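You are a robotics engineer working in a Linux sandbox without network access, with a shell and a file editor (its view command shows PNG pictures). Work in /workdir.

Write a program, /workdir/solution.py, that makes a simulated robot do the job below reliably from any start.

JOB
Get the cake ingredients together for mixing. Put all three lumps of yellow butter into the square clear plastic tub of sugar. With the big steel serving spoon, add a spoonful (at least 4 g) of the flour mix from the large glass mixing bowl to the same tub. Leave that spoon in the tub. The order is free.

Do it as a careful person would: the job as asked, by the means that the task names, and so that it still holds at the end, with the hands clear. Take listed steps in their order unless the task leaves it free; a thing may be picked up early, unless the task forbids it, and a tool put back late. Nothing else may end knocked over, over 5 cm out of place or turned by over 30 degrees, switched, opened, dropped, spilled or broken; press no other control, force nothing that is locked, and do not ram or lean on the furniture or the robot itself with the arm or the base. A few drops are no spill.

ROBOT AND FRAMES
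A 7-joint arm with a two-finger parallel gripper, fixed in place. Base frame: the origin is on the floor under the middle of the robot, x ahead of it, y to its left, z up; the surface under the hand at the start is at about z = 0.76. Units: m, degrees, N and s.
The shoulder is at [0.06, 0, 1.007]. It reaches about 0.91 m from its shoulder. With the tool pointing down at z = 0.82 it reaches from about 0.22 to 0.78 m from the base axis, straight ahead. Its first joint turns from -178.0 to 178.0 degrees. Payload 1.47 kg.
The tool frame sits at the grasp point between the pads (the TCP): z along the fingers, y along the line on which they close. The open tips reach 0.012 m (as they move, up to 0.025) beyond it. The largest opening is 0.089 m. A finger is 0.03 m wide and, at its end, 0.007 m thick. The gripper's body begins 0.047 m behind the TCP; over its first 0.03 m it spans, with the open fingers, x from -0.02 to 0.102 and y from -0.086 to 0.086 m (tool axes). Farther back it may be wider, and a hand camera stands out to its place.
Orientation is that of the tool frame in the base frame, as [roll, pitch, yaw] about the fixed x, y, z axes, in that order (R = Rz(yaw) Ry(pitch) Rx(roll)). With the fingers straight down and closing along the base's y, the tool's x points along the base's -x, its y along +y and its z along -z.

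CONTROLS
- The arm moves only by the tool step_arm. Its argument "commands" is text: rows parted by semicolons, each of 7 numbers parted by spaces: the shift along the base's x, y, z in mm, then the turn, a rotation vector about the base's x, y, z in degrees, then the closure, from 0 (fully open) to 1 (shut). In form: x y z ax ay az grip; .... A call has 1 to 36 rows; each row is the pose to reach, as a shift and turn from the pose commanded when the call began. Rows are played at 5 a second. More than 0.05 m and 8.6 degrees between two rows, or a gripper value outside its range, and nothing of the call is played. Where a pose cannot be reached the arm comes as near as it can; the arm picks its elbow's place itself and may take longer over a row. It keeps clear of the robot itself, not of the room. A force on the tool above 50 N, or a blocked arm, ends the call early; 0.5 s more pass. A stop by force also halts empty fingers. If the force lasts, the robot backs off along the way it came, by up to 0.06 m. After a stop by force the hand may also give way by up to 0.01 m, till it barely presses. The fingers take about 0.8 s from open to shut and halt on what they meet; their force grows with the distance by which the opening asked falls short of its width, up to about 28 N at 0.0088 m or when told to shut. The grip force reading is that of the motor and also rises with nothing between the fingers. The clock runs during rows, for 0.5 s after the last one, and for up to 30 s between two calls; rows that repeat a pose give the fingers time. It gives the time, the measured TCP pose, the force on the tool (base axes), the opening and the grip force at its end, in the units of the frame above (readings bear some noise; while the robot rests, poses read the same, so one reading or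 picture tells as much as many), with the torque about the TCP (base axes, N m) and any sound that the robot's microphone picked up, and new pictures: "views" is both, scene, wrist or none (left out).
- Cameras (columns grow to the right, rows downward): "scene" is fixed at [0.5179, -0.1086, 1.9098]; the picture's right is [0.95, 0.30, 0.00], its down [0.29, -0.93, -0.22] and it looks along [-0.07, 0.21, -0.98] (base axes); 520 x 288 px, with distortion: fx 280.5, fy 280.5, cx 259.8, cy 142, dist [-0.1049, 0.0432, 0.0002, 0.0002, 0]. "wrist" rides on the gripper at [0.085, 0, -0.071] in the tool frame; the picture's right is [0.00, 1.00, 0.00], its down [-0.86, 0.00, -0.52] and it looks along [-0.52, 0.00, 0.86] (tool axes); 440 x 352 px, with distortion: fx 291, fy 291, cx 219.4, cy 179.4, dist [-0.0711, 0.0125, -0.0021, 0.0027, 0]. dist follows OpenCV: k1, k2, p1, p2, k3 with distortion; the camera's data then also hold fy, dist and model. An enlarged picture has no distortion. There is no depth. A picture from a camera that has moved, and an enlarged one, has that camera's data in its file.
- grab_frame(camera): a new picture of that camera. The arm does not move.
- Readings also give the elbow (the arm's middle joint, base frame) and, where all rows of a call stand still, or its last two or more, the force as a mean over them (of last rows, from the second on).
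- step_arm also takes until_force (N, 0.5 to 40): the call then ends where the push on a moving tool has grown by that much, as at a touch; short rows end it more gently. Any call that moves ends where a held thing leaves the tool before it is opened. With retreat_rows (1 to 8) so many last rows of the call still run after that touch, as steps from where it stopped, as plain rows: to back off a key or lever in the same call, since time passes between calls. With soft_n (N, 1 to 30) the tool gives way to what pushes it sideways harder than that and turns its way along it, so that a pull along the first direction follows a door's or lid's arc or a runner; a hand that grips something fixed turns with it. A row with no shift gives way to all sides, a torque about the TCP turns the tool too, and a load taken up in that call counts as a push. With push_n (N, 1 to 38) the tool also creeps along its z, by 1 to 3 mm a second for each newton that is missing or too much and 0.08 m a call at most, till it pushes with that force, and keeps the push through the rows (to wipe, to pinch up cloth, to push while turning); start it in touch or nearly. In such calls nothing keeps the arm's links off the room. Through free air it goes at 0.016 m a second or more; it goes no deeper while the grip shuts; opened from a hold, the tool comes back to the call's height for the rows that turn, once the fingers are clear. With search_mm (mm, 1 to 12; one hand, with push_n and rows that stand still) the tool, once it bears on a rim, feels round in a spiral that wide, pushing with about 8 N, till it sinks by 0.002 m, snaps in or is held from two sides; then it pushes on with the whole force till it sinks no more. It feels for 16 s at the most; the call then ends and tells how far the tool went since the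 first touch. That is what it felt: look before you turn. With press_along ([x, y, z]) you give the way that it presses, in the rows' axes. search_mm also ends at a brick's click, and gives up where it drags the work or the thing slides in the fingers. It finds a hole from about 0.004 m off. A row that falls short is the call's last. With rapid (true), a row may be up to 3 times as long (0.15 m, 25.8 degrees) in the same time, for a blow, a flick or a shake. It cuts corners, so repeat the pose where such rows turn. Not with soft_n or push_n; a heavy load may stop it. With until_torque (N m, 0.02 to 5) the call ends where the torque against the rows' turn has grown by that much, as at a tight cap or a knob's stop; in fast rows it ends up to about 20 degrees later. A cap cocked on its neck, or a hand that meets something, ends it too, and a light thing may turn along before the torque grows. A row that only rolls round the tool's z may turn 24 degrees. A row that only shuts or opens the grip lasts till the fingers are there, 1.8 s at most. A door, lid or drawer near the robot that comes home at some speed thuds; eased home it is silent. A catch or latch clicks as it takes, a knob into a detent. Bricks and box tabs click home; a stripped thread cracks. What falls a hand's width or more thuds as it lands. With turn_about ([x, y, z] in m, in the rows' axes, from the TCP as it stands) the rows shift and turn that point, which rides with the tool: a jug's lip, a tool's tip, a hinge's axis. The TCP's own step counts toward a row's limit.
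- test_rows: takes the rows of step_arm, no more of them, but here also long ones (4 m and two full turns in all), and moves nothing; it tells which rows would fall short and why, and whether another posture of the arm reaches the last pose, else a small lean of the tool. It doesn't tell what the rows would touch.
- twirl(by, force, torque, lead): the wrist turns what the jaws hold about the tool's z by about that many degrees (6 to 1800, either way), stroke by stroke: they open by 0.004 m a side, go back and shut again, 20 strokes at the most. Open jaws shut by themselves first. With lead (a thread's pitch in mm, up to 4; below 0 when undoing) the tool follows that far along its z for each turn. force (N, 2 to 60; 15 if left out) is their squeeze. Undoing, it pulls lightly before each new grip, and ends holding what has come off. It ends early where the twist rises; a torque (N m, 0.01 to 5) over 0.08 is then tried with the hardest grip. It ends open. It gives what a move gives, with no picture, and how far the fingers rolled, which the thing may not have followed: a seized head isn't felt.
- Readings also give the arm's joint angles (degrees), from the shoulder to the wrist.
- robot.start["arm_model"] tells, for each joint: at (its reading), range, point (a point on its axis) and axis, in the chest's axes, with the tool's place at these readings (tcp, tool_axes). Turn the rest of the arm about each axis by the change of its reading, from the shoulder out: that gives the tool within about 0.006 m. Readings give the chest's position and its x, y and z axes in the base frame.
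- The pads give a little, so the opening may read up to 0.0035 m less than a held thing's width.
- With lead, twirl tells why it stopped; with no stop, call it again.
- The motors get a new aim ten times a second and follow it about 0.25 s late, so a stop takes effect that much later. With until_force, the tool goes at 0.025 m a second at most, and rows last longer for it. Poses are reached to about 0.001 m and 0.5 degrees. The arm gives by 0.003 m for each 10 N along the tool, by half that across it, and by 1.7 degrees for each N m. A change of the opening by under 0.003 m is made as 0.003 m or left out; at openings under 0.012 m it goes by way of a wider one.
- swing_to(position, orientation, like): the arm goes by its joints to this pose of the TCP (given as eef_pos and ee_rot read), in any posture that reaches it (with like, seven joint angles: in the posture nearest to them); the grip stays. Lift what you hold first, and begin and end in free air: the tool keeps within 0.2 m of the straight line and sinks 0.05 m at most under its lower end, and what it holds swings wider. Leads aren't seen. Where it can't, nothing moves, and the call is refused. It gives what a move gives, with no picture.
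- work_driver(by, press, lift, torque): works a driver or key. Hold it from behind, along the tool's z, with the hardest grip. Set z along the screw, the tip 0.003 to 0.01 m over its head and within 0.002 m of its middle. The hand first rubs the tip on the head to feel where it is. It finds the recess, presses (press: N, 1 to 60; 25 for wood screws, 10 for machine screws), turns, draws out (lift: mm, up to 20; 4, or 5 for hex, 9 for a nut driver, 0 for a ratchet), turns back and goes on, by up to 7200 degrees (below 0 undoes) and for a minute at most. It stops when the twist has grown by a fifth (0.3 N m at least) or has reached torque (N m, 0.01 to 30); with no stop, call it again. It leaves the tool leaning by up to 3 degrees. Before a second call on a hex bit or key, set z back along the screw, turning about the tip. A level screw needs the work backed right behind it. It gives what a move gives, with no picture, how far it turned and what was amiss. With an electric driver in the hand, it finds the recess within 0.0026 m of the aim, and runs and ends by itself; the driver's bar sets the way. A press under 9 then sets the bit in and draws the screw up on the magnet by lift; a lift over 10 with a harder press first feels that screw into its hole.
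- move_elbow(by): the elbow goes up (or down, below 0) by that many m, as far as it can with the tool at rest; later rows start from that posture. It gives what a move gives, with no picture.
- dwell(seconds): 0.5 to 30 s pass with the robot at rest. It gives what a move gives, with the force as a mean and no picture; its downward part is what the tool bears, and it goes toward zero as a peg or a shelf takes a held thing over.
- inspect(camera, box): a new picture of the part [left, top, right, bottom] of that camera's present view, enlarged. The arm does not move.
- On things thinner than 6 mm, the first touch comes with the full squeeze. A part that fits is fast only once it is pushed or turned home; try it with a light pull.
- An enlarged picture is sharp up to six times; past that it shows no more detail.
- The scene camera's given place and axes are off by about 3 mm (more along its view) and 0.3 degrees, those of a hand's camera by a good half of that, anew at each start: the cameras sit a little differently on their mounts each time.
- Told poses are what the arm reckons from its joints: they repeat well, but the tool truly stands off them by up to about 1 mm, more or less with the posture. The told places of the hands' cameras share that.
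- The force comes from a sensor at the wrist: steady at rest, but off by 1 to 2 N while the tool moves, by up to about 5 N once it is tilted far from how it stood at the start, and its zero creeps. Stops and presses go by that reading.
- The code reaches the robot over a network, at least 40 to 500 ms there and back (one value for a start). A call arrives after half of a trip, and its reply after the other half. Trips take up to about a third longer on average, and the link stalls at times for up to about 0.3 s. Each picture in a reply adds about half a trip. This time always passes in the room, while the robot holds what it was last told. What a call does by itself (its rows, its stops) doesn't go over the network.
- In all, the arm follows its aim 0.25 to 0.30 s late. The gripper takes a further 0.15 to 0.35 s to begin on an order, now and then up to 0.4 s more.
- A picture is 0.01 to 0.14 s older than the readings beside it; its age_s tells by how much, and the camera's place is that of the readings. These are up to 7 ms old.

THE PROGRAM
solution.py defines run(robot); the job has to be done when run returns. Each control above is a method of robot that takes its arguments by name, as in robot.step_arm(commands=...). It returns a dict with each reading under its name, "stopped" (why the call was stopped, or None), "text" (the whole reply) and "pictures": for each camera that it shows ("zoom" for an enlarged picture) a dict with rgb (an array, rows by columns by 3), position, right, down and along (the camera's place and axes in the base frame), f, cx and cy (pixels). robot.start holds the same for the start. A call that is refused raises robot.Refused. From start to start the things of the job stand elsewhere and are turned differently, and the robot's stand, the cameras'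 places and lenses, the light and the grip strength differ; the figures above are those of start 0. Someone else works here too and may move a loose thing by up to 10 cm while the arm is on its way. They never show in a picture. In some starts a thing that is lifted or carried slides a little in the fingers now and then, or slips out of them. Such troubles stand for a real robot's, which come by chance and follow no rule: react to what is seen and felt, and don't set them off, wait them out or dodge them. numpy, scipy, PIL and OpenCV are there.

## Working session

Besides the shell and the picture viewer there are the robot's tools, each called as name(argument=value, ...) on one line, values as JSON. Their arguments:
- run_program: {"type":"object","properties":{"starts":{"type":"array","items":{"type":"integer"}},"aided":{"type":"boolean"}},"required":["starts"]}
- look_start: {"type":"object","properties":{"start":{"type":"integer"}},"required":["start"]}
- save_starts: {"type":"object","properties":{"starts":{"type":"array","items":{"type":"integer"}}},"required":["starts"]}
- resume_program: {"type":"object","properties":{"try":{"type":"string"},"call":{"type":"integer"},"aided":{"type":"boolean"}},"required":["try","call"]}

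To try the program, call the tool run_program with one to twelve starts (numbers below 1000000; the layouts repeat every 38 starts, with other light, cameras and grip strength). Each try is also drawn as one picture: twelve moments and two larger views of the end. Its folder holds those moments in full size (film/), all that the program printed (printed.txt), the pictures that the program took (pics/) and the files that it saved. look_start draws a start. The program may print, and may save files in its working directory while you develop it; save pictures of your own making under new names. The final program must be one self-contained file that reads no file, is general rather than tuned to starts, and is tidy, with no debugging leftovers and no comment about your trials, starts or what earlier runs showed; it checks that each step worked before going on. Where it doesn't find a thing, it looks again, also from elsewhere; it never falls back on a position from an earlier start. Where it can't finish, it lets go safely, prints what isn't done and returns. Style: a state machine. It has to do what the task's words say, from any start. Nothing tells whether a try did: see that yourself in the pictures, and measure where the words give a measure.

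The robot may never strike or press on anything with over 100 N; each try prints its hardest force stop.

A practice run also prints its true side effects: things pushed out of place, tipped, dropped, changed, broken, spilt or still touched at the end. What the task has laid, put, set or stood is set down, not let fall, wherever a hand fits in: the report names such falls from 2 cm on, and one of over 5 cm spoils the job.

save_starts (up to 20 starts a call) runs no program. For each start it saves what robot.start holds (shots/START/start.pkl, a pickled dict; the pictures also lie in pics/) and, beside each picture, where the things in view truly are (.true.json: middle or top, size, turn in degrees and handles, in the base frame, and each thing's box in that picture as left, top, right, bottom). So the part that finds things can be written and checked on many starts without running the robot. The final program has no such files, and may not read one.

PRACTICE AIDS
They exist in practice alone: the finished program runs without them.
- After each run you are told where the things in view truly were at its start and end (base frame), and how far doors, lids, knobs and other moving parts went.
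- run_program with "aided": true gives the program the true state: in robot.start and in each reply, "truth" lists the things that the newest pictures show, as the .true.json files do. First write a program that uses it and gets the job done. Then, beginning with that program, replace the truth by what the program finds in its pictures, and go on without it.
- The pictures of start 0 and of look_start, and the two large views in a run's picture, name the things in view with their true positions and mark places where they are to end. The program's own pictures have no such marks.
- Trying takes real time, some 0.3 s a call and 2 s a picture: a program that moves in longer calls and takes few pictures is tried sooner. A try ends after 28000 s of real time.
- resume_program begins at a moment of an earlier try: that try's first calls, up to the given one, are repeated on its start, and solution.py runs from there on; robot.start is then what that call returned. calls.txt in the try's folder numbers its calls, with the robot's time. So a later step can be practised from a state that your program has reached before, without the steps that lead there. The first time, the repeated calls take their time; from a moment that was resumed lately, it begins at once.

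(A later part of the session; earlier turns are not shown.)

```bash
cd /workdir && cat src/a_base.py src/b_arm.py src/c_view.py
```

```text
"""Put three lumps of butter, a spoonful of flour and the serving spoon into the tub of sugar.

The job is a state machine (class Job):

    for each lump:  survey > size_up_lump > grip_lump > carry_lump > release_lump
    then:           survey > size_up_spoon > grip_spoon > scoop > level_spoon > carry_spoon > pour
                    > leave_spoon > check
    when needed:    search, refill, recover, give_up

Lengths are in m and angles in degrees, in the base frame.
"""

import itertools
from dataclasses import dataclass, replace

import cv2
import numpy as np
from scipy import ndimage
from scipy.optimize import least_squares, minimize
from scipy.spatial.transform import Rotation

TABLE = 0.76
UP = np.array([0.0, 0.0, 1.0])
TRAVEL = TABLE + 0.23  # height of the TCP at which a held lump clears the tub and the spoon
FREE_AIR = TABLE + 0.36  # height of the TCP at which the arm may swing into another posture
REACH = 0.98  # nothing farther from the base axis can be picked up
LUMPS = 3

TUB_RIM = TABLE + 0.142
SUGAR = TABLE + 0.02
BOWL_RIM = TABLE + 0.106
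BOWL_RADIUS = 0.107
FLOUR = TABLE + 0.05

OPENING = 0.0888
JAW_ROOM = 0.024  # how much wider than a lump the jaws stand as they go round it
RELEASE_ROOM = 0.011  # how much they open to let go of it
SPOON_GAP = 0.03  # their opening round the spoon's handle
TOUCH, EMPTY, SLACK, FIRM, IDEAL, CRUSHING = 0.45, 0.8, 3.6, 5.2, 8.8, 12.5  # squeezes on butter, in N
BUTTER_STIFFNESS = 1750.0  # N of squeeze for each m by which the jaws are asked to close

CARRY = TUB_RIM + 0.055  # height at which the spoon's head is carried
LEVEL = 2.0  # tilt at which the spoon carries flour over the table
SCOOPED = 5.0  # its tilt as it comes out of the flour
SETTLE = 22.0  # tilt at which loose flour drops off over the bowl
STEEP = 24.0  # tilt beyond which the rest is not safe over the table
SPILLING = 40.0  # tilt beyond which too little of it may be left

ARM_RADIUS = 0.06  # of the wrist and the forearm
CAMERA_ON_TOOL = np.array([0.085, 0.0, -0.071])
CAMERA_PITCH = 31.0  # the wrist camera looks this far back from the tool's z
WOOD = (0.7, 0.44, 0.29)  # the table's colour in white light


class Trouble(Exception):
    """A step did not work; the job looks again and goes on from what it sees."""


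# ---------------------------------------------------------------- geometry


def wrap(angle, period=360.0):
    return (angle + period / 2) % period - period / 2


def toward(heading, rise=0.0):
    """Unit vector(s) with this heading and this angle above the horizontal."""
    heading, rise = np.broadcast_arrays(np.radians(heading), np.radians(rise))
    return np.stack([np.cos(rise) * np.cos(heading), np.cos(rise) * np.sin(heading), np.sin(rise)], -1)


def bearing(vector):
    return float(np.degrees(np.arctan2(vector[1], vector[0])))


def level_gap(a, b):
    return float(np.hypot(a[0] - b[0], a[1] - b[1]))


def at_height(point, z):
    return np.array([point[0], point[1], z])


def normalised(vectors):
    return vectors / np.linalg.norm(vectors, axis=-1, keepdims=True)


def grid(*axes):
    return np.array(list(itertools.product(*axes)), float)


@dataclass
class Pose:
    """A tool pose with level jaws: the camera is on the heading's side, and the fingers lean that way."""

    p: np.ndarray
    heading: float
    lean: float = 0.0

    @property
    def axes(self):
        x, z = toward(self.heading, self.lean), toward(self.heading, self.lean - 90)
        return np.column_stack([x, np.cross(z, x), z])

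    def to_base(self, points):
        return self.p + points @ self.axes.T

    def to_tool(self, points):
        return (points - self.p) @ self.axes

    def shifted(self, shift):
        return replace(self, p=self.p + shift)

    def backed(self, distance):
        return self.shifted(-distance * self.axes[:, 2])

    def is_like(self, other):
        turn = np.hypot(wrap(self.heading - other.heading), self.lean - other.lean)
        return bool(level_gap(self.p, other.p) < 0.015 and turn < 20)

    @classmethod
    def of(cls, position, axes):
        heading = wrap(bearing(axes[:, 1]) + 90)
        return cls(position, heading, float(np.degrees(np.arctan2(axes[:, 2] @ toward(heading), -axes[2, 2]))))

    @classmethod
    def holding(cls, on_tool, place, heading, lean):
        """The pose that brings a point which rides on the tool to this place."""
        return cls(place - cls(np.zeros(3), heading, lean).to_base(on_tool), heading, lean)

    @classmethod
    def viewing(cls, target, distance, heading, lean):
        """The pose from which the wrist camera has the target in the middle of its picture."""
        camera = target - distance * toward(heading, lean - CAMERA_PITCH - 90)
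        return cls.holding(CAMERA_ON_TOOL, camera, heading, lean)


def finger_reach(gap):
    """How far the fingertips stand out beyond the TCP."""
    return 0.026 - 0.0135 * (gap / OPENING) ** 3


def finger_points(gap):
    """Points on the fingers and their linkage, in tool axes."""
    half, tip = gap / 2, finger_reach(gap)
    knuckle = np.array([0.055 + 0.35 * gap, -0.037 - 3.4 * gap**2])
    link = np.vstack([np.linspace([half + 0.016, tip - 0.04], knuckle, 8), np.linspace(knuckle, [0.052, -0.08], 4)])
    side = np.vstack([
        grid((-0.016, 0, 0.016), [half + 0.007], tip - np.linspace(0, 0.037, 5)),
        grid((-0.009, 0.009), [half + 0.013], tip - np.linspace(0.008, 0.04, 4)),
        [(x, y, z) for x in (-0.007, 0.007) for y, z in link],
    ])
    return np.vstack([side, side * [1, -1, 1]])


def hand_points(gap):
    """Points on the whole hand: fingers, body, connector box and camera."""
    return np.vstack([
        finger_points(gap),
        grid((-0.021, 0.021), np.linspace(-0.052, 0.052, 11), [-0.045]),
        grid((-0.027, 0.027), np.linspace(-0.052, 0.052, 5), [-0.075]),
        grid((-0.038, 0.038), (-0.045, 0, 0.045), (-0.12, -0.16)),
        grid((-0.057, -0.035), (-0.022, 0, 0.022), (-0.078, -0.118)),
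        grid([0.074], (-0.015, 0, 0.015), [-0.074]),
        grid([0.1], (-0.015, 0, 0.015), [-0.06]),
        grid([0.114], (-0.015, 0, 0.015), [-0.085]),
    ])


def wrist_points():
    """Where the middle of the wrist may be: it stands off the tool's z, on whichever side the arm chooses."""
    return 0.076 * toward(np.arange(0, 360, 30)) + [0, 0, -0.247]


# ---------------------------------------------------------------- the things


@dataclass
class Lump:
    """A lump of butter as a rounded block (a superellipsoid) that stands on the table."""

    centre: np.ndarray
    yaw: float = 0.0
    half: tuple = (0.021, 0.021, 0.024)

    POWER = 2.8

    @property
    def axes(self):
        return np.column_stack([toward(self.yaw), toward(self.yaw + 90), UP])

    def extent(self, directions):
        """How far it reaches from its centre along each direction."""
        dual = self.POWER / (self.POWER - 1)
        return (np.abs(directions @ self.axes * self.half) ** dual).sum(-1) ** (1 / dual)

    def slant(self, direction):
        """Angle between a direction and the line through the two points that flat jaws touch along it."""
        local = direction @ self.axes * self.half
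        touch = self.axes @ (self.half * np.sign(local) * np.abs(local) ** (1 / (self.POWER - 1)))
        return float(np.degrees(np.arccos(min(normalised(touch) @ direction, 1.0))))

    def surface(self):
        rays = toward(*grid(range(0, 360, 30), range(-90, 91, 30)).T)
        rays /= ((np.abs(rays) ** self.POWER).sum(-1) ** (1 / self.POWER))[:, None]
        return self.centre + (rays * self.half) @ self.axes.T


@dataclass
class Tub:
    """The tapered tub with rounded corners; its centre is given at the height of the rim."""

    centre: np.ndarray
    yaw: float

    @staticmethod
    def outline(yaw, half):
        """Points round a square with the rim's rounded corners, from its middle."""
        angles = np.radians(np.arange(2.5, 360, 5))
        power = 4.75
        radii = half / (np.abs(np.cos(angles)) ** power + np.abs(np.sin(angles)) ** power) ** (1 / power)
        return radii[:, None] * toward(yaw + np.degrees(angles))

    def outside_wall(self, points):
        """Level distance from the inner face of the wall, below zero within the tub."""
        local = np.abs((points - self.centre) @ np.column_stack([toward(self.yaw), toward(self.yaw + 90)]))
        half = np.interp(points[..., 2], (SUGAR, TUB_RIM), (0.047, 0.055))
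        corner = np.interp(points[..., 2], (SUGAR, TUB_RIM), (0.018, 0.024))
        beyond = local - (half - corner)[..., None]
        return np.linalg.norm(np.maximum(beyond, 0), axis=-1) + np.minimum(beyond.max(-1), 0) - corner

    def clearance(self, points):
        level = np.abs(self.outside_wall(points) - 0.0045) - 0.0045
        above = points[..., 2] - TUB_RIM
        return np.where(above > 0, np.hypot(np.maximum(level, 0), above), np.maximum(level, above))

    def corners(self):
        return [wrap(self.yaw + 45 + 90 * k) for k in range(4)]

    def corner_near(self, heading):
        return heading + wrap(self.yaw + 45 - heading, 90)

    def spot(self, heading, distance, z):
        return at_height(self.centre + distance * toward(heading), z)


@dataclass
class Spoon:
    """The serving spoon; heading and tilt are those of the way from its head to the end of its handle."""

    centre: np.ndarray
    heading: float
    tilt: float

    TIP, HEAD, END = -0.1225, -0.087, 0.1255
    STATIONS = (-0.1225, -0.087, -0.045, -0.02, 0.002, 0.024, 0.044, 0.064, 0.084, 0.104, 0.117, 0.1255)
    HALF_WIDTH = (0.006, 0.02, 0.0028, 0.0028, 0.0033, 0.004, 0.005, 0.0062, 0.0075, 0.0082, 0.0078, 0.003)
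    ARCH = (0.001, -0.001, 0.003, 0.0058, 0.0065, 0.0058, 0.0035, 0.0005, -0.0022, -0.004, -0.0042, -0.0042)

    @property
    def axes(self):
        along, up = toward(self.heading, self.tilt), toward(self.heading, self.tilt + 90)
        return np.column_stack([along, np.cross(up, along), up])

    @classmethod
    def resting(cls, middle, radius, floor, heading, offset, station):
        """In a vessel: its tip is at the height of the floor, and this station is on the rim round the middle,
        with the handle so far to the left of it."""
        rim = middle + 0.003 * UP + offset * toward(heading + 90) + np.sqrt(radius**2 - offset**2) * toward(heading)
        length, _, arch = cls.local(station) - cls.local(cls.TIP)
        tilt = np.degrees(np.arcsin(min((rim[2] - floor) / length, 1.0)) - np.arctan2(arch, length))
        return cls(rim - cls(np.zeros(3), heading, tilt).point(station), heading, tilt)

    @classmethod
    def half_width(cls, station):
        return np.interp(station, cls.STATIONS, cls.HALF_WIDTH)

    @classmethod
    def local(cls, station, across=0.0):
        station, across = np.broadcast_arrays(station, across)
        return np.stack([station, across, np.interp(station, cls.STATIONS, cls.ARCH)], -1)

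    def point(self, station, across=0.0):
        return self.centre + self.local(station, across) @ self.axes.T


@dataclass
class SpoonHold:
    """How the spoon sits in the fingers: by how much it is steeper than the tool leans.

    The handle tapers, so it is held by the front edges of the pads, and there it swivels when it slides.
    """

    pitch: float

    STATION = 0.016
    PIVOT = np.array([0.018, 0.0, 0.006])

    def spoon(self, pose):
        spoon = Spoon(np.zeros(3), pose.heading, pose.lean + self.pitch)
        return replace(spoon, centre=pose.to_base(self.PIVOT) - spoon.point(self.STATION))

    def pose(self, station, place, heading, tilt):
        """The tool pose that brings a station of the spoon to this place, with this heading and tilt."""
        pose = Pose(np.zeros(3), heading, tilt - self.pitch)
        return pose.shifted(place - self.spoon(pose).point(station))

    def steepest(self, poses):
        """The greatest tilt that the spoon has in these poses."""
        return max(pose.lean for pose in poses) + self.pitch

    def outline(self):
        """Points on the spoon, in tool axes."""
        pose, stations = Pose(np.zeros(3), 0.0), np.arange(Spoon.TIP, Spoon.END, 0.005)
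        points = self.spoon(pose).point(stations, np.outer([-1, 0, 1], Spoon.half_width(stations)))
        return pose.to_tool(points.reshape(-1, 3))


def bowl_clearance(bowl, points):
    level = np.linalg.norm((points - bowl)[..., :2], axis=-1) - BOWL_RADIUS
    return np.hypot(np.maximum(level, 0), np.maximum(points[..., 2] - BOWL_RIM, 0))


# ---------------------------------------------------------------- the arm


class Kinematics:
    """The arm's model, used to tell which poses are in comfortable reach."""

    STRETCHED = 34.0  # least angle of the elbow that leaves some reach in hand

    def __init__(self, start):
        model, chest = start["arm_model"], np.array(start["chest axes"])
        self.points = np.array(start["chest position"]) + np.array(model["point"]) @ chest
        self.axes = normalised(np.array(model["axis"]) @ chest)
        self.at = np.array(model["at"])
        self.tcp = np.array(start["eef_pos"])
        self.tool = Rotation.from_euler("xyz", start["ee_rot"], degrees=True).as_matrix()
        self.low, self.high = (np.array(model["range"]) + [12, -12]).T
        self.low[3] = self.STRETCHED
        self.shoulder = self.points[0]

    def azimuth(self, point):
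        return bearing(point - self.shoulder)

    def forward(self, angles):
        """The TCP, the tool's axes, and the point and the axis of each joint."""
        turn, shift, points, axes = np.eye(3), np.zeros(3), [], []
        steps = Rotation.from_rotvec(self.axes * np.radians(angles - self.at)[:, None]).as_matrix()
        for point, axis, step in zip(self.points, self.axes, steps):
            points.append(turn @ point + shift)
            axes.append(turn @ axis)
            shift, turn = shift + turn @ (point - step @ point), turn @ step
        return turn @ self.tcp + shift, turn @ self.tool, np.array(points), np.array(axes)

    def solve(self, pose):
        """Joint angles for the pose with the elbow up, or None."""
        azimuth, goal = self.azimuth(pose.p), pose.axes
        angles = np.clip([azimuth, 25, 0, 90, 0, 60, wrap(azimuth - pose.heading)], self.low, self.high)
        for _ in range(40):
            tcp, tool, points, axes = self.forward(angles)
            error = np.r_[pose.p - tcp, 0.2 * Rotation.from_matrix(goal @ tool.T).as_rotvec()]
            if np.linalg.norm(error) < 0.001:
                return angles
            jacobian = np.hstack([np.cross(axes, tcp - points), 0.2 * axes]).T
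            free = np.array([1, 1, 0.1, 1, 1, 1, 1.0])
            step = free * (jacobian.T @ np.linalg.solve(jacobian * free @ jacobian.T + 2e-4 * np.eye(6), error))
            step = np.degrees(step)
            angles = np.clip(angles + step * min(1.0, 25 / np.abs(step).max()), self.low, self.high)
        return None

    def reaches(self, *poses):
        return all(self.solve(pose) is not None for pose in poses)
< truncated lines 374-390 >
...ch of the targets the arm hides from an eye."""
        tcp, tool, points, _ = self.forward(angles)
        chain = [points[0] - 0.27 * UP, points[0], points[2], points[3], points[5], points[6], tcp - 0.06 * tool[:, 2]]
        radii = (0.075, 0.09, 0.075, 0.085, 0.06, 0.052)
        balls = np.vstack([np.linspace(a, b, 10) for a, b in zip(chain, chain[1:])]) - eye
        rays = normalised(targets - eye)
        off_ray = (balls**2).sum(-1) - (rays @ balls.T) ** 2
        return (off_ray < np.repeat(radii, 10) ** 2).any(-1)


def closure(gap):
    return min(max(1 - gap / OPENING, 0.0), 1.0)


class Arm:
    """Moves the tool along smooth paths and keeps the newest readings."""

    ROW_TIME = 0.2
    MOST_ROWS = 36
    LEAST_STEP = 0.0032  # of the jaws

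    def __init__(self, robot):
        self.robot = robot
        self.model = Kinematics(robot.start)
        self.asked = OPENING
        self.reading = robot.start
        self.aim = self.measured()

    def measured(self):
        turn = Rotation.from_euler("xyz", self.reading["ee_rot"], degrees=True)
        return np.array(self.reading["eef_pos"], float), turn.as_matrix()

    @property
    def pose(self):
        return Pose.of(*self.aim)

    @property
    def angles(self):
        return np.array(self.reading["joint angles"])

    @property
    def gap(self):
        return self.reading["finger_gap"]

    @property
    def squeeze(self):
        return self.reading["grasp_force"]

    @property
    def leant(self):
        """Whether a link of the arm touched something in the last move."""
        return "leant on" in self.reading["text"]

    @property
    def flipped(self):
        """Whether the wrist has turned over, to the side where it cannot bend far enough to point the tool down."""
        return abs(self.angles[4]) > 90 and self.angles[5] < 0

    def look(self, camera):
        return View(self.robot.grab_frame(camera=camera)["pictures"][camera])

    def enlarge(self, camera, view, target, radius):
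        """An enlarged picture of what lies within the radius of the target, or None if it is out of view."""
        half = radius * view.f / np.linalg.norm(target - view.eye)
        middle = view.project(target)
        if not view.contains(middle):
            return None
        box = np.clip([middle - half, middle + half], 0, view.size).round().astype(int).ravel().tolist()
        return View(self.robot.inspect(camera=camera, box=box)["pictures"]["zoom"])

    def play(self, rows, **options):
        """Run rows of (position, axes); returns whether the last one was reached."""
        position, axes = self.aim
        steps = [(*(1000 * (p - position)), *Rotation.from_matrix(r @ axes.T).as_rotvec(degrees=True)) for p, r in rows]
        text = "; ".join(" ".join(f"{value:.3f}" for value in (*step, closure(self.asked))) for step in steps)
        self.reading = self.robot.step_arm(commands=text, **options)
        position, axes = self.measured()
        miss = np.linalg.norm(position - rows[-1][0])
        twist = np.degrees(Rotation.from_matrix(axes @ rows[-1][1].T).magnitude())
        arrived = not self.reading["stopped"] and miss < 0.004 and twist < 2
        self.aim = rows[-1] if arrived else (position, axes)
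        if "left the tool" in (self.reading["stopped"] or ""):
            raise Trouble("the held thing slipped")
        return arrived

    def rows_along(self, poses, speed, turn_rate):
        """Rows that follow straight legs between the poses, starting and ending gently."""
        knots = np.array([[*pose.p, pose.heading, pose.lean] for pose in [self.pose, *poses]])
        knots[:, 3] = np.unwrap(knots[:, 3], period=360)
        legs = np.diff(knots, axis=0)
        spans = np.maximum(np.linalg.norm(legs[:, :3], axis=1) / speed, np.hypot(legs[:, 3], legs[:, 4]) / turn_rate)
        clock = np.r_[0, np.cumsum(spans + 1e-6)]
        count = int(np.ceil(clock[-1] / self.ROW_TIME)) + 2
        pace = np.minimum(np.minimum(np.arange(1, count + 1), np.arange(count, 0, -1)), 3)
        times = clock[-1] * np.cumsum(pace) / pace.sum()
        values = np.column_stack([np.interp(times, clock, column) for column in knots.T])
        return [(row[:3], Pose(row[:3], *row[3:]).axes) for row in values]

    def move(self, *poses, speed=0.2, turn_rate=38.0):
        rows = self.rows_along(poses, speed, turn_rate)
        rows.append(rows[-1])
        for first in range(0, len(rows), self.MOST_ROWS):
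            if not self.play(rows[first:first + self.MOST_ROWS]):
                raise Trouble(f"the arm did not reach its pose ({self.reading['stopped'] or 'it fell short'})")

    def feel(self, pose, force):
        """Move slowly to the pose; returns False if a touch ended the move first."""
        return self.play(self.rows_along([pose], 0.04, 20.0)[:self.MOST_ROWS], until_force=force)

    def travel(self, pose, height=TRAVEL, **pace):
        """Go up, round the shoulder to above the pose, and down to it; the wrist turns the way that it has room."""
        if self.flipped:
            self.move(self.model.raised(self.pose, FREE_AIR), **pace)
            self.restore_posture()
        polar = []
        for end, turned in ((self.pose, -self.angles[6]), (pose, 0.0)):
            end = self.model.raised(end, height)
            azimuth = self.model.azimuth(end.p)
            polar.append([azimuth, level_gap(end.p, self.model.shoulder), end.p[2],
                          turned + wrap(end.heading - azimuth - turned), end.lean])
        arc = [Pose(at_height(self.model.shoulder + radius * toward(azimuth), z), azimuth + turn, lean)
               for azimuth, radius, z, turn, lean in np.linspace(*polar, 9)]
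        self.move(*(self.model.raised(one, TABLE) for one in arc), pose, **pace)

    def rise(self, height):
        """Go straight up by this much, or by as much of it as is in reach."""
        for pose in (self.pose.shifted(share * height * UP) for share in (1, 0.6, 0.3)):
            if self.model.reaches(pose):
                return self.move(pose, speed=0.08)

    def restore_posture(self):
        """In free air, swing back an elbow that has drifted aside or a flipped wrist; the tool ends where it was."""
        angles = self.model.solve(self.pose)
        if (abs(self.angles[2]) > 20 or self.flipped) and angles is not None:
            turn = Rotation.from_matrix(self.aim[1]).as_euler("xyz", degrees=True)
            self.reading = self.robot.swing_to(
                position=self.aim[0].tolist(), orientation=turn.tolist(), like=angles.tolist())
            self.aim = self.measured()

    def rest(self, seconds):
        self.reading = self.robot.dwell(seconds=seconds)

    def ask_gap(self, gap):
        """Have the jaws go to this opening along with the next move."""
        self.asked = float(np.clip(gap, 0, OPENING))

    def set_gap(self, *gaps):
        """Take the jaws to these openings, one after the other, with the arm at rest."""
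        self.ask_gap(gaps[-1])
        self.reading = self.robot.step_arm(commands="; ".join(f"0 0 0 0 0 0 {closure(gap):.4f}" for gap in gaps))
        if self.reading["stopped"]:
            self.aim = self.measured()

    def close_gently(self, width):
        """Close on a soft thing that is no wider than this, until the jaws hold it firmly without crushing it.

        The jaws make no small step, and they hunt between a light touch and a firm hold. So each new opening is
        reached in one stride from where they stand clear: finely spaced ones up to the touch, then the hold.
        """
        self.set_gap(width)
        clear = width + self.LEAST_STEP
        for _ in range(90):
            if FIRM <= self.squeeze <= CRUSHING:
                return
            if self.asked < 0.022:
                break
            if self.squeeze < TOUCH:
                clear, gap = self.asked + self.LEAST_STEP, self.asked - 0.0005
            else:
                gap = self.asked - (IDEAL - self.squeeze) / BUTTER_STIFFNESS
            self.set_gap(clear, gap)
            if self.reading["stopped"]:
                self.set_gap(gap)
        raise Trouble("the fingers found nothing to hold")


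# ---------------------------------------------------------------- seeing


class View:
    """A picture together with its camera."""

    def __init__(self, picture):
        self.rgb = picture["rgb"].astype(np.float32) / 255
        self.size = np.array(self.rgb.shape[1::-1])
        self.eye = np.array(picture["position"], float)
        self.axes = np.column_stack([picture["right"], picture["down"], picture["along"]])
        self.f = picture["f"]
        self.matrix = np.array([[self.f, 0, picture["cx"]], [0, picture.get("fy", self.f), picture["cy"]], [0, 0, 1]])
        self.dist = np.array(picture.get("dist", np.zeros(5)), float)

    def project(self, points):
        local = (points - self.eye) @ self.axes
        depth = np.maximum(local[..., 2], 1e-3)
        x, y = np.clip(local[..., 0] / depth, -1.5, 1.5), np.clip(local[..., 1] / depth, -1.5, 1.5)
        k1, k2, p1, p2, k3 = self.dist
        r2 = x * x + y * y
        gain = 1 + r2 * (k1 + r2 * (k2 + r2 * k3))
        bent = np.stack([x * gain + 2 * p1 * x * y + p2 * (r2 + 2 * x * x),
                         y * gain + 2 * p2 * x * y + p1 * (r2 + 2 * y * y)], -1)
        return bent * np.diag(self.matrix)[:2] + self.matrix[:2, 2]

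    def rays(self, pixels):
        flat = cv2.undistortPoints(np.reshape(pixels, (-1, 1, 2)).astype(float), self.matrix, self.dist)[:, 0]
        return normalised(np.column_stack([flat, np.ones(len(flat))]) @ self.axes.T)

    def at_level(self, pixel, z):
        ray = self.rays(pixel)[0]
        return self.eye + ray * (z - self.eye[2]) / min(ray[2], -1e-3)

    def contains(self, pixels, border=0):
        return ((pixels >= border) & (pixels <= self.size - 1 - border)).all(-1)

    def sample(self, image, points, outside=0.0):
        """Values of a one-channel image, of this picture's size, where it shows the points."""
        pixels = self.project(points)
        flat = pixels.reshape(-1, 2).T[::-1]
        return ndimage.map_coordinates(image, flat, np.float32, order=1, cval=outside).reshape(pixels.shape[:-1])

    def cover(self, *bodies):
        """A mask of what these bodies, each given as points, take up in the picture."""
        mask = np.zeros(self.rgb.shape[:2], np.float32)
        for points in bodies:
            cv2.fillConvexPoly(mask, cv2.convexHull(self.project(points).astype(np.int32)), 1.0)
        return mask

    def smooth(self, sigma=0.8):
        return cv2.GaussianBlur(self.rgb, (0, 0), sigma)


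class Plan:
    """A square, level map round a centre, on to which pictures are laid."""

    def __init__(self, centre, radius, step):
        self.step = step
        ticks = np.arange(-round(radius / step), round(radius / step) + 1) * step
        x, y = np.meshgrid(ticks, ticks)
        self.points = at_height(centre, 0) + np.stack([x, y, np.zeros_like(x)], -1)

    def lay(self, view, image, z):
        pixels = view.project(self.points + z * UP).astype(np.float32)
        return cv2.remap(image.astype(np.float32), pixels, None, cv2.INTER_LINEAR)

    def mean_over(self, image, offsets):
        """For each place, the mean of the map at these offsets from it."""
        cells = np.round(offsets[:, :2] / self.step).astype(int)
        half = np.abs(cells).max()
        kernel = np.zeros((2 * half + 1, 2 * half + 1), np.float32)
        np.add.at(kernel, (cells[:, 1] + half, cells[:, 0] + half), 1 / len(cells))
        return cv2.filter2D(image.astype(np.float32), -1, kernel, borderType=cv2.BORDER_CONSTANT)

    def peaks(self, score, spacing, least):
        """Row and column of the local maxima within reach, the highest first."""
        top = (score == ndimage.maximum_filter(score, int(2 * spacing / self.step))) & (score > least)
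        top &= np.linalg.norm(self.points, axis=-1) < REACH
        return sorted(map(tuple, np.argwhere(top)), key=lambda cell: -score[cell])


def disc(radius):
    return cv2.getStructuringElement(cv2.MORPH_ELLIPSE, (2 * int(round(radius)) + 1,) * 2)


def rings(*radii):
    return np.vstack([radius * toward(np.arange(0, 360, 6)) for radius in radii])


def ramp(values, low, high):
    return np.clip((values - low) / (high - low), 0, 1).astype(np.float32)


def edges(rgb):
    """For each colour, by what share it changes from one pixel to the next."""
    logs = np.log(rgb + 0.1)
    return np.hypot(cv2.Sobel(logs, -1, 1, 0), cv2.Sobel(logs, -1, 0, 1)) / 8


def climb(score, first, steps):
    """The values near the first ones that give the highest score, and that score."""
    simplex = np.vstack([np.zeros(len(first)), np.eye(len(first))])
    fit = minimize(lambda x: -score(first + x * steps), simplex[0], method="Nelder-Mead",
                   options={"initial_simplex": simplex, "xatol": 0.05, "fatol": 0.002})
    return first + fit.x * steps, -fit.fun


def hue(rgb):
    """From 0 for red to 1 for yellow; neither shade nor sheen changes it."""
    red, green, blue = np.moveaxis(rgb, -1, 0)
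    return (green - blue) / np.maximum(red - blue, 0.02)


def wood_mask(rgb):
    red, blue, tone = rgb[..., 0], rgb[..., 2], hue(rgb)
    return (red - blue > 0.13 * red + 0.02) & (tone > 0.1) & (tone < 0.62) & (red > 0.2)


def wood_median(rgb, values, usual):
    """The median of some values over the wood in a picture, which tells the picture's colour cast."""
    wood = wood_mask(rgb) & (rgb[..., 0] < 0.98)
    return np.median(values[wood]) if wood.mean() > 0.02 else usual


def cooled(rgb):
    """The picture without a warm cast, as far as both its wood and its brightest things show one."""
    wood = np.array([wood_median(rgb, rgb[..., channel], usual) for channel, usual in enumerate(WOOD)]) / WOOD
    white = np.percentile(rgb, 99, axis=(0, 1)) + 0.01
    return rgb * np.maximum(np.minimum(wood[0] / wood, (white[0] / white) ** 2), 1)


def yellowness(rgb):
    """How much yellower than the wood a pixel is: about 0.12 for butter, also where it is overexposed."""
    red, green, blue = np.moveaxis(rgb, -1, 0)
    table = wood_median(rgb, hue(rgb), 0.36)
    pale = ((red > 0.92 * green) & (red > blue)) * ramp(blue / (green + 0.01), 0.3, 0.45)
    blown = ramp(np.minimum(red, green), 0.93, 0.98) * ramp(green - blue, 0.0, 0.04)
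    return np.maximum(pale * (green - blue - table * (red - blue)) / (red + 0.1), 0.13 * blown).astype(np.float32)


def glare(rgb):
    """Near 1 where a pixel is so bright that it has no colour left but the picture's cast."""
    return ramp(rgb.min(-1), 0.66, 0.82)


def butter_mask(rgb):
    return (yellowness(rgb) > 0.05) | (glare(rgb) > 0.5)


def greyness(rgb):
    """Near 1 for flour, sugar and steel; near 0 for wood and for dark or coloured things."""
    spread = (rgb.max(-1) - rgb.min(-1)) / (rgb.max(-1) + 0.02)
    return ramp(spread, 0.45, 0.25) * ramp(rgb.max(-1), 0.2, 0.3)
```

```bash
cd /workdir && cat src/d_find.py src/e_plan.py
```

```text
def likely_places(view, hidden):
    """Places in the scene picture that look like lumps, like the tub and like the bowl, the likeliest first."""
    plan = Plan(np.zeros(2), REACH + 0.1, 0.005)

    def ranked(score, z, spacing, least):
        places = [at_height(plan.points[cell], z) for cell in plan.peaks(score, spacing, least)]
        return [place for place in places if not hidden(place)]

    rgb = plan.lay(view, view.rgb, TABLE + 0.026)
    yellow, around = np.maximum(yellowness(rgb), 0.08 * glare(rgb)), rings(0.04, 0.048)
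    wood = wood_mask(rgb) & (yellow < 0.06)
    wood_around = plan.mean_over(wood, around)
    core = cv2.blur(cv2.erode(rgb[..., 1], disc(1)), (3, 3))
    brighter = core * wood_around / (plan.mean_over(rgb[..., 1] * wood, around) + 0.01)
    lump = cv2.GaussianBlur(yellow, (0, 0), 1.4) - np.maximum(plan.mean_over(yellow, around), 0)
    lump *= ramp(wood_around, 0.2, 0.8) * ramp(brighter, 1.0, 1.5)

    neutral = cooled(view.rgb)
    rgb = plan.lay(view, neutral, TABLE + 0.07)
    cool = ramp(rgb[..., 2] / (rgb[..., 0] + 0.02), 0.3, 0.9) * ramp(rgb[..., 2] / (rgb[..., 0] + 0.02), 1.4, 1.2)
    around = rings(0.1, 0.11)
    tub = plan.mean_over(cool, rings(0.015, 0.03, 0.045)) - plan.mean_over(cool, around)
    tub *= plan.mean_over(wood_mask(rgb), around) * plan.mean_over(greyness(rgb), rings(0.015, 0.03, 0.045))

    rgb = plan.lay(view, neutral, FLOUR)
    flour = greyness(rgb) * (rgb[..., 0] > 0.93 * rgb.max(-1))
    bowl = plan.mean_over(flour, rings(0.02, 0.04, 0.06, 0.075)) ** 2 - plan.mean_over(flour, rings(0.125, 0.14))
    return ranked(lump, TABLE + 0.024, 0.022, 0.03), ranked(tub, TUB_RIM, 0.07, 0.03), ranked(bowl, FLOUR, 0.1, 0.3)


def find_tub(view, near, radius, screens=()):
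    """The tub within the radius of a place, found by the outer edge of its pale rim; None if it is not there.

    The screens are bodies that hide a part of the picture.
    """
    lip, half = TUB_RIM - 0.005, 0.0642
    hidden = cv2.dilate(view.cover(*screens), disc(3))
    rgb = view.smooth()
    blue = np.log(rgb[..., 2] + 0.1)
    coolness = np.log(rgb[..., 2] + 0.1) - np.log(rgb[..., 0] + 0.1)
    coolness += max(-0.72 - wood_median(rgb, coolness, -0.8), 0)

    def share(values, band=0.0015):
        middle = np.array([values[0], values[1], values[3]])
        on, out = (middle + Tub.outline(values[2], half + side * band) for side in (-1, 1))
        brighter = np.tanh((view.sample(blue, on, np.nan) - view.sample(blue, out, np.nan)) / 0.3)
        pale = ramp(np.abs(view.sample(coolness, on) - 0.03), 0.45, 0.25)
        seen = 1 - view.sample(hidden, on)
        return np.mean(np.nan_to_num(brighter * pale) * seen) / max(seen.mean(), 0.55) - ((values[3] - lip) / 0.03) ** 2

    plan = Plan(near, radius + 0.09, 0.002)
    laid, yaws = plan.lay(view, np.clip(blue, -1.2, 0) + np.clip(coolness, -0.6, 0.1), lip), np.arange(0, 90, 6)
    scores = np.array([plan.mean_over(laid, Tub.outline(yaw, half - 0.003))
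                       - plan.mean_over(laid, Tub.outline(yaw, half + 0.003)) for yaw in yaws])
    within = np.linalg.norm((plan.points - near)[..., :2], axis=-1) < radius
    starts = [np.array([*plan.points[cell][:2], yaws[scores[(..., *cell)].argmax()], lip])
              for cell in plan.peaks(scores.max(0) * within, 0.008, 0.0)[:15]]
    if not starts:
        return None
    steps = np.array([0.002, 0.002, 3, 0.003])
    rough, _ = climb(lambda values: share(values, 0.003), max(starts, key=lambda values: share(values, 0.003)), steps)
    values, score = climb(share, rough, steps / 2)
    return Tub(at_height(values, TUB_RIM), wrap(values[2], 90)) if score > 0.42 else None


def find_lumps(view):
    """Sightings of everything on the table with a lump's colour, size, shape and smooth face."""
    rgb, z = view.smooth(0.7), TABLE + 0.024
    coloured, rough = glare(rgb) < 1, edges(rgb)[..., 1]
    yellow = coloured & (yellowness(rgb) > 0.075)
    bright = rgb[..., 1] / wood_median(rgb, rgb[..., 1], 0.35)
    mask = ndimage.binary_fill_holes(ndimage.binary_opening(butter_mask(rgb), disc(1)))
    depth = ndimage.distance_transform_edt(mask)
    labels, _ = ndimage.label(mask)
    found = []
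    for label, box in enumerate(ndimage.find_objects(labels), 1):
        blob = labels[box] == label
        corner = np.array([box[1].start, box[0].start])
        place = view.at_level(corner + np.array(blob.shape[::-1]) / 2, z)
        scale = view.f / ((place - view.eye) @ view.axes[:, 2])
        thickest = depth[box][blob].max()
        if not 0.011 < thickest / scale < 0.04:
            continue
        cores, count = ndimage.label(blob & (depth[box] > 0.7 * thickest))
        owner = cores[tuple(ndimage.distance_transform_edt(cores == 0, return_indices=True)[1])]
        for core in range(1, count + 1):
            part = np.pad(blob & (owner == core), 1).astype(np.uint8)
            part = cv2.morphologyEx(part, cv2.MORPH_OPEN, disc(0.4 * thickest))[1:-1, 1:-1] > 0
            pixels = np.argwhere(part)[:, ::-1] + corner
            if not 0.0007 < len(pixels) / scale**2 < 0.0042:
                continue
            if yellow[box][part].sum() < 0.3 * max(coloured[box][part].sum(), 0.3 * len(pixels)):
                continue
            face = part & (depth[box] > 0.004 * scale)
            if rough[box][face].mean() * scale > 46 or np.median(bright[box][face]) < 0.85:
                continue
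            outline = cv2.convexHull(pixels.astype(np.int32))[:, 0]
            if len(pixels) > 0.85 * cv2.contourArea(outline):
                found.append(Sighting(view, outline, view.at_level(pixels.mean(0), z)))
    return found


@dataclass
class Sighting:
    """A lump's outline in one picture."""

    view: View
    outline: np.ndarray
    centre: np.ndarray

    def planes(self):
        """Outward normals of planes through the camera that touch the outline."""
        rays = self.view.rays(self.outline)
        middle = normalised(rays.mean(0))
        first = normalised(np.cross(middle, self.view.axes[:, 1]))
        sideways = toward(np.arange(0, 360, 12))[:, :2] @ np.array([first, np.cross(middle, first)])
        spread = (rays / (rays @ middle)[:, None]) @ sideways.T
        whole = self.view.contains(self.outline[spread.argmax(0)], border=2)
        return normalised(sideways - np.outer(spread.max(0) + 0.5 / self.view.f, middle))[whole]

    def lump(self):
        """The rounded block on the table that touches these planes; it is taken to be about as tall as long."""
        normals = self.planes()

        def block(values):
            height = 1.08 * max(values[3:])
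            return Lump(at_height(values, TABLE + height), 1000 * values[2], (*values[3:], height))

        def misses(values):
            guess = block(values)
            gaps = normals @ (guess.centre - self.view.eye) + guess.extent(normals)
            return 1000 * np.r_[gaps, 0.2 * (values[3:] - 0.021)]

        fits = [least_squares(misses, [*self.centre[:2], yaw / 1000, 0.023, 0.019], loss="soft_l1", x_scale=0.001)
                for yaw in (0, 45, 90, 135)]
        return block(min(fits, key=lambda fit: fit.cost).x)


def find_bowl(view, near, radius):
    """The likeliest middle of the glass bowl's rim within the radius of a place, and how well it fits."""
    rgb = view.smooth()
    blue = np.log(rgb[..., 2] + 0.1)

    def share(values, band):
        on, out = (values + rings(BOWL_RADIUS + side * band) for side in (-1, 1))
        step = view.sample(blue, on, np.nan) - view.sample(blue, out, np.nan)
        return np.mean(np.nan_to_num(np.tanh(step / 0.15))) - ((values[2] - BOWL_RIM) / 0.03) ** 2

    plan = Plan(near, radius + 0.12, 0.002)
    laid = plan.lay(view, np.clip(blue, -1.2, 0), BOWL_RIM)
    scores = plan.mean_over(laid, rings(BOWL_RADIUS - 0.003)) - plan.mean_over(laid, rings(BOWL_RADIUS + 0.003))
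    within = np.linalg.norm((plan.points - near)[..., :2], axis=-1) < radius
    starts = [at_height(plan.points[cell], BOWL_RIM) for cell in plan.peaks(scores * within, 0.006, 0.0)[:15]]
    rough = max(starts + [at_height(near, BOWL_RIM)], key=lambda values: share(values, 0.003))
    values, score = climb(lambda values: share(values, 0.002), rough, np.full(3, 0.002))
    return at_height(values, BOWL_RIM), score


class Handle:
    """Tells how well the spoon's handle, a pale strip that widens toward its end, fits a picture."""

    STATIONS = np.arange(-0.03, 0.115, 0.005)

    def __init__(self, view):
        self.view = view
        self.blue = np.log(view.smooth(0.7)[..., 2] + 0.1)

    def shade(self, points):
        return self.view.sample(self.blue, points, np.nan)

    def sides(self, spoon, stations=STATIONS, shifts=np.zeros(3)):
        """How much paler it is than what lies on both sides; one value for each shift of the spoon."""
        half = spoon.half_width(stations)
        across = np.vstack([np.outer([-0.6, -0.3, 0, 0.3, 0.6], half), half + 0.0012, -half - 0.0012])
        shades = self.shade(shifts[..., None, None, :] + spoon.point(stations, across))
        steps = shades[..., :5, :].mean(-2, keepdims=True) - shades[..., 5:, :]
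        return np.nan_to_num(np.tanh(steps / 0.3)).mean((-2, -1))

    def match(self, spoon):
        across = np.array([[-0.003], [0], [0.003]])
        before, beyond = (self.shade(spoon.point(spoon.END - 0.001 + side * np.arange(0.001, 0.008, 0.001), across))
                          for side in (-1, 1))
        return 0.8 * self.sides(spoon) + 0.2 * np.nan_to_num(np.tanh((before.mean() - beyond.mean()) / 0.6))


def find_spoon(view, bowl):
    """The likeliest spoon that stands in the bowl with its handle on the rim, and how well it fits."""
    handle = Handle(view)

    def resting(values):
        return Spoon.resting(bowl, BOWL_RADIUS - 0.006, TABLE + 0.006, *values)

    def fit(values):
        return handle.match(resting(values)) - ((values[2] - 0.07) / 0.14) ** 2

    guesses = []
    for heading in range(0, 360, 3):
        offsets = np.arange(-0.03, 0.031, 0.002)
        shifts = np.outer(offsets, toward(heading + 90))
        scores = handle.sides(resting((heading, 0, 0.07)), handle.STATIONS[:-4:2], shifts)
        guesses.append((scores.max(), heading, offsets[scores.argmax()]))
    starts = [np.array([heading, offset, station]) for _, heading, offset in sorted(guesses)[-4:]
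              for station in np.arange(0.012, 0.105, 0.004)]
    values, score = climb(fit, max(starts, key=fit), np.array([2, 0.002, 0.003]))
    return resting(values), score


def find_load(view, pose, hold, least=0.52):
    """How the spoon, which may have slid from this hold, sits in the fingers; None if it carries no flour.

    Between the fingers the head mirrors the shaded foot of a heap, as a dark band right behind the bright neck.
    """
    shade = np.log(view.smooth(0.7).max(-1) + 0.05)
    across = np.arange(-0.004, 0.0041, 0.001)[:, None, None] + np.array([[-0.002], [0], [0.002]])

    def darkening(guess):
        neck, band = (view.sample(shade, guess.spoon(pose).point(np.arange(*stations, 0.002), across), np.nan)
                      for stations in ((-0.046, -0.028), (-0.056, -0.05)))
        return np.nan_to_num(neck.mean((1, 2), keepdims=True) - band).mean((1, 2)).max()

    best = max(map(SpoonHold, np.arange(hold.pitch - 9, 38, 0.5)), key=darkening)
    return best if darkening(best) > least else None


def shows_handle(view, tub, heading):
    """Whether a strip as wide as the handle, and unlike what lies on both sides, stands out of the tub this way."""
    stations = np.arange(0.06, 0.116, 0.004)
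    half = Spoon.half_width(stations)
    across = np.vstack([np.outer([-0.7, 0, 0.7], half), half + 0.003, -half - 0.003])
    guesses = grid(heading + np.arange(-24, 25, 6), np.arange(-0.03, 0.031, 0.002), (0.01, 0.03, 0.05))
    spoons = [Spoon.resting(tub.centre, 0.064, SUGAR + 0.01, *guess) for guess in guesses]
    points = np.array([spoon.point(stations, across) for spoon in spoons])
    channels = np.log(view.smooth(0.7) + 0.1).transpose(2, 0, 1)
    colours = np.stack([view.sample(channel, points, np.nan) for channel in channels], -1)
    from_sides = np.linalg.norm(colours[:, :3, None] - colours[:, None, 3:], axis=-1).mean(1).min(1)
    between_sides = np.linalg.norm(colours[:, 3] - colours[:, 4], axis=-1)
    return np.nan_to_num(np.tanh((from_sides - 0.5 * between_sides) / 0.25)).mean(-1).max() > 0.6


def shows_butter(view, lump):
    """Whether the picture shows butter where the lump should be, be it upright or on its side."""
    core = at_height(lump.centre, TABLE + 0.018) + [0.5, 0.5, 0.3] * (lump.surface() - lump.centre)
    return view.sample(butter_mask(view.smooth()).astype(np.float32), core).mean() > 0.7


def butter_in(view, tub):
    """Places on the tub's floor that the picture shows covered with butter, one for each 0.25 square cm."""
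    places = tub.spot(0, 0, SUGAR + 0.028) + grid(*[np.arange(-0.07, 0.071, 0.005)] * 2, [0])
    places = places[tub.outside_wall(places) < 0.004]
    return places[view.sample(yellowness(view.smooth(1.5)), places) > 0.06]


def clutter(view, but_for=None):
    """Where the picture shows anything but smooth wood and the one given lump, with a margin."""
    rgb = view.smooth()
    taken = (~wood_mask(rgb) | (edges(rgb).max(-1) > 0.07) | (yellowness(rgb) > 0.06)).astype(np.uint8)
    margin = 0.005 * view.f / (view.eye[2] - TABLE)
    if but_for is not None:
        outline = cv2.convexHull(view.project(but_for.surface()).astype(np.int32))
        cv2.fillConvexPoly(taken, outline, 0)
        cv2.polylines(taken, [outline], True, 0, int(2 * margin) + 4)
    return cv2.dilate(cv2.morphologyEx(taken, cv2.MORPH_CLOSE, disc(2 * margin)), disc(margin)).astype(np.float32)


# ---------------------------------------------------------------- planning


def cheapest(options, feasible, what):
    """The first feasible option in the order of cost; options are (cost, option) pairs."""
    for _, option in sorted(options, key=lambda pair: pair[0]):
        if feasible(option):
            return option
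    raise Trouble(f"no way was found to {what}")


def plan_overlook(model, target, distance):
    """A pose high above the table from which the wrist camera sees the target."""
    azimuth = model.azimuth(target)
    poses = [Pose.viewing(target, distance, azimuth, lean) for lean in (20, 5, 35, 50, 65)]
    return cheapest(enumerate(model.raised(pose, TRAVEL + 0.02) for pose in poses), model.reaches, "look there")


@dataclass
class Grip:
    """The pose in which the jaws close on a lump of this width, and the pose from which they come to it."""

    pose: Pose
    entry: Pose
    width: float


def plan_lump_grip(model, lump, views, tub, bowl, blocked):
    """The grip across a narrow side of the lump that keeps the hand and the arm farthest from everything else.

    A lump is widest at its foot, so the fingers go down almost to the table. One at the edge of the reach is taken
    with the arm stretched out toward it and the TCP a little short of it. Grips like the blocked poses come last.
    """
    def room_round(points):
        return min(tub.clearance(points).min(), 1.0 if bowl is None else bowl_clearance(bowl, points).min())

    def feasible(grip):
        return (model.reaches(grip.pose, grip.entry.shifted(0.025 * UP))
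                and room_round(model.forearm(grip.pose)) > ARM_RADIUS)

    masks = [(view, clutter(view, lump)) for view in views]
    azimuth = model.azimuth(lump.centre)
    usual = grid(lump.yaw + np.arange(0, 360, 15), (-30, -15, 0, 15, 25, 35, 45, 55), [0])
    stretched = grid(azimuth + np.arange(-20, 21, 10), [58], (0, 0.005, 0.01, 0.015))
    options = []
    for heading, lean, short in np.vstack([usual, stretched]):
        turn, skew = abs(wrap(heading - azimuth)), abs(wrap(heading - lump.yaw, 90))
        width = 2 * lump.extent(toward(heading + 90))
        if turn > 150 or width > 0.068:
            continue
        points = np.vstack([hand_points(width + JAW_ROOM), finger_points(width)])
        pose = Pose(lump.centre - short * toward(heading), heading, lean)
        pose = pose.shifted((TABLE + 0.005 - pose.to_base(points)[:, 2].min()) * UP)
        awkward = (60 * max(width - 0.042, 0) + skew / 25 + (lump.slant(toward(heading + 90)) / 10) ** 2
                   + abs(lean - 10) / 50 + (turn / 130) ** 2 + short / 0.004 + 4 * sum(map(pose.is_like, blocked)))
        for rise, length in ((90, 0.055), (70, 0.14), (110, 0.14)):
            way = toward(heading, rise)
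            path = np.outer(np.arange(0, 0.15, 0.02), way)[:, None]
            hand, wrist = ((pose.to_base(part) + path).reshape(-1, 3) for part in (points, wrist_points()))
            room = min(room_round(hand), room_round(wrist) - ARM_RADIUS)
            if room < 0.003:
                continue
            swept = np.vstack([hand, wrist - 0.7 * ARM_RADIUS * UP])
            covered = np.array([view.sample(mask, swept, 1.0) for view, mask in masks])
            exposed = np.interp(swept[:, 2] - TABLE, (0.06, 0.14, 0.23, 0.26), (1, 0.5, 0.2, 0))
            hidden = covered.min(0) * exposed
            risk = 2 * hidden.max() + 30 * hidden.mean() + 5 * (covered * exposed).mean() + 10 * ramp(room, 0.016, 0)
            options.append((awkward + risk + abs(rise - 90) / 15, Grip(pose, pose.shifted(length * way), width)))
    return cheapest(options, feasible, "grip the lump")


def lowest_clear(tub, points, margin):
    """How far points above the tub can go straight down before they come within the margin of its wall."""
    drops = np.arange(0, 0.25, 0.002)
    clear = tub.clearance(points - drops[:, None, None] * UP).min(-1) >= margin
    return drops[np.argmin(clear) - 1] if not clear.all() else drops[-1]


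def plan_release(model, tub, headings, held, gap, butter, spoon_heading):
    """The pose with one of these headings that brings the held lump (points in tool axes) lowest over a free part
    of the tub's floor, away from the corner that the spoon's tip will need."""
    hand = hand_points(gap + RELEASE_ROOM)
    options = []
    for heading, lean, distance in grid(headings, range(-20, 21, 10), np.arange(-0.03, 0.031, 0.01)):
        turn = abs(wrap(heading - model.azimuth(tub.centre)))
        if turn > 140:
            continue
        high = Pose.holding(held.mean(0), tub.spot(heading, distance, TRAVEL), heading, lean)
        lump = high.to_base(held)
        drop = min(lowest_clear(tub, high.to_base(hand), 0.004), lowest_clear(tub, lump, 0.004))
        fall = lump[:, 2].min() - drop - SUGAR
        crowd = np.sum(np.linalg.norm((butter - lump.mean(0))[:, :2], axis=1) < 0.028)
        in_the_way = 0 if spoon_heading is None else max(-distance * toward(heading) @ toward(spoon_heading), 0)
        cost = 100 * fall + 0.02 * crowd - 30 * abs(distance) + 80 * in_the_way + (turn / 200) ** 2
        if fall < 0.08:
            options.append((cost, high.shifted(-drop * UP)))
    return cheapest(options, lambda pose: model.reaches(pose, pose.shifted(0.1 * UP)), "lower the lump into the tub")


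def within_reach(model, hold, station, place, heading, tilt):
    """The pose that brings a station of the spoon to a place, tilted no more beyond this than the reach demands."""
    poses = (hold.pose(station, place, heading, tilt + more) for more in range(0, 31, 3))
    return cheapest(enumerate(poses), model.reaches, "reach there with the spoon")


def plan_spoon_grip(model, spoon):
    """The hold and its pose. A tool that leans less than the spoon has the head in its camera's view."""
    def feasible(option):
        hold, pose = option
        return model.reaches(pose, pose.backed(0.06), hold.pose(Spoon.HEAD, dug_out(spoon), spoon.heading, SCOOPED))

    holds = [SpoonHold(pitch) for pitch in range(6, -9, -2)]
    poses = [hold.pose(hold.STATION, spoon.point(hold.STATION), spoon.heading, spoon.tilt) for hold in holds]
    return cheapest(enumerate(zip(holds, poses)), feasible, "grip the spoon")


def dug_out(spoon):
    """Where the head of a spoon that is stuck in the flour comes out of it."""
    return at_height(spoon.point(Spoon.HEAD) - 0.025 * toward(spoon.heading), BOWL_RIM)


def plan_dig(model, hold, pose):
    """Poses that draw the buried head up and out of the flour until the spoon is nearly level."""
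    spoon = hold.spoon(pose)
    places, tilts = np.linspace(spoon.point(Spoon.HEAD), dug_out(spoon), 4), np.linspace(spoon.tilt, SCOOPED, 4)
    return [within_reach(model, hold, Spoon.HEAD, place, spoon.heading, tilt)
            for place, tilt in zip(places[1:], tilts[1:])]


def plan_plunge(model, hold, bowl, heading):
    """Poses that take the held spoon's tip from above the bowl steeply into the flour, and push it on
    under the flour until the handle is down on the rim. The first pose has a spoon within the bowl however far it
    has swivelled down in the fingers."""
    steps = ((-0.07, 0.125, SETTLE), (0.02, 0.085, 52), (-0.012, 0.016, 52), (-0.056, 0.014, 34))
    middle = at_height(bowl, TABLE)
    return [within_reach(model, hold, Spoon.TIP, middle + distance * toward(heading) + height * UP, heading, tilt)
            for distance, height, tilt in steps]


def over_bowl(model, bowl):
    return at_height(bowl - 0.045 * toward(model.azimuth(bowl)), CARRY)


def plan_turn(model, hold, pose, bowl, heading, tilt=SETTLE):
    """Poses that raise the spoon's head over the bowl and turn the spoon about it to this heading."""
    azimuth = model.azimuth(bowl)
    first, last = (azimuth + wrap(one - azimuth) for one in (pose.heading, heading))
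    return [within_reach(model, hold, Spoon.HEAD, over_bowl(model, bowl), one, tilt)
            for one in np.linspace(first, last, int(abs(last - first) / 20) + 2)]


def plan_carry(model, hold, start, tub, heading):
    """Poses that take the spoon's head from a place straight to above the tub, as level as they can."""
    places = np.linspace(start, tub.spot(heading, -0.022, CARRY), 4)
    return [within_reach(model, hold, Spoon.HEAD, place, heading, LEVEL) for place in places]


def plan_pour(model, hold, tub, heading):
    """From flat to steep within the tub: the head sinks below the rim as it tilts."""
    steps = ((-0.042, 0.0, 12), (-0.04, -0.02, 24), (-0.038, -0.04, 40), (-0.035, -0.05, 60))
    return [within_reach(model, hold, Spoon.TIP, tub.spot(heading, distance, TUB_RIM + height), heading, tilt)
            for distance, height, tilt in steps]


def plan_heading(model, hold, bowl, tub, butter):
    """The corner of the tub over which the handle is to point, so that the spoon gets there as level as it can
    and its tip finds room; None if the flour can't be brought there."""
    start, options = over_bowl(model, tub.centre if bowl is None else bowl), []
    for heading in tub.corners():
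        turns = [wrap(heading - model.azimuth(place)) for place in (start, tub.centre)]
        if max(np.abs(turns)) > 150:
            continue
        try:
            tilt = hold.steepest(plan_carry(model, hold, start, tub, heading))
            plan_pour(model, hold, tub, heading)
        except Trouble:
            continue
        crowd = np.sum(np.linalg.norm((butter - tub.spot(heading, -0.04, 0))[:, :2], axis=1) < 0.022)
        options.append((tilt / 10 + (tilt / 12) ** 2 + crowd / 25 + abs(abs(turns[0]) - 70) / 90, heading))
    return min(options)[1] if options else None


def plan_spoon_rest(model, tub, hold, heading):
    """The pose, as near as the hand allows to how the spoon will lie, that brings its tip down to the sugar."""
    hand, outline = hand_points(SPOON_GAP), hold.outline()
    options = []
    for distance, tilt in grid(np.arange(-0.052, -0.029, 0.004), range(40, 63, 2)):
        high = hold.pose(Spoon.TIP, tub.spot(heading, distance, TUB_RIM), heading, tilt)
        drop = min(lowest_clear(tub, high.to_base(hand), 0.004), lowest_clear(tub, high.to_base(outline), 0.0),
                   TUB_RIM - SUGAR + 0.005)
        low = high.shifted(-drop * UP)
        options.append((hold.spoon(low).centre[2] - drop, low))
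    return cheapest(options, model.reaches, "stand the spoon in the tub")


def plan_spoon_lean(tub, hold, pose):
    """From a pose with the spoon's tip down, the one that leans it as far toward the rim as the hand allows."""
    hand, outline, spoon = hand_points(SPOON_GAP), hold.outline(), hold.spoon(pose)
    for tilt in np.arange(spoon.tilt, 30, -1.0):
        lower = hold.pose(Spoon.TIP, spoon.point(Spoon.TIP), spoon.heading, tilt)
        upper = lower.to_base(outline[outline[:, 0] > -0.03])
        if tub.clearance(lower.to_base(hand)).min() < 0.003 or tub.clearance(upper).min() < 0.003:
            break
        pose = lower
    return pose
```

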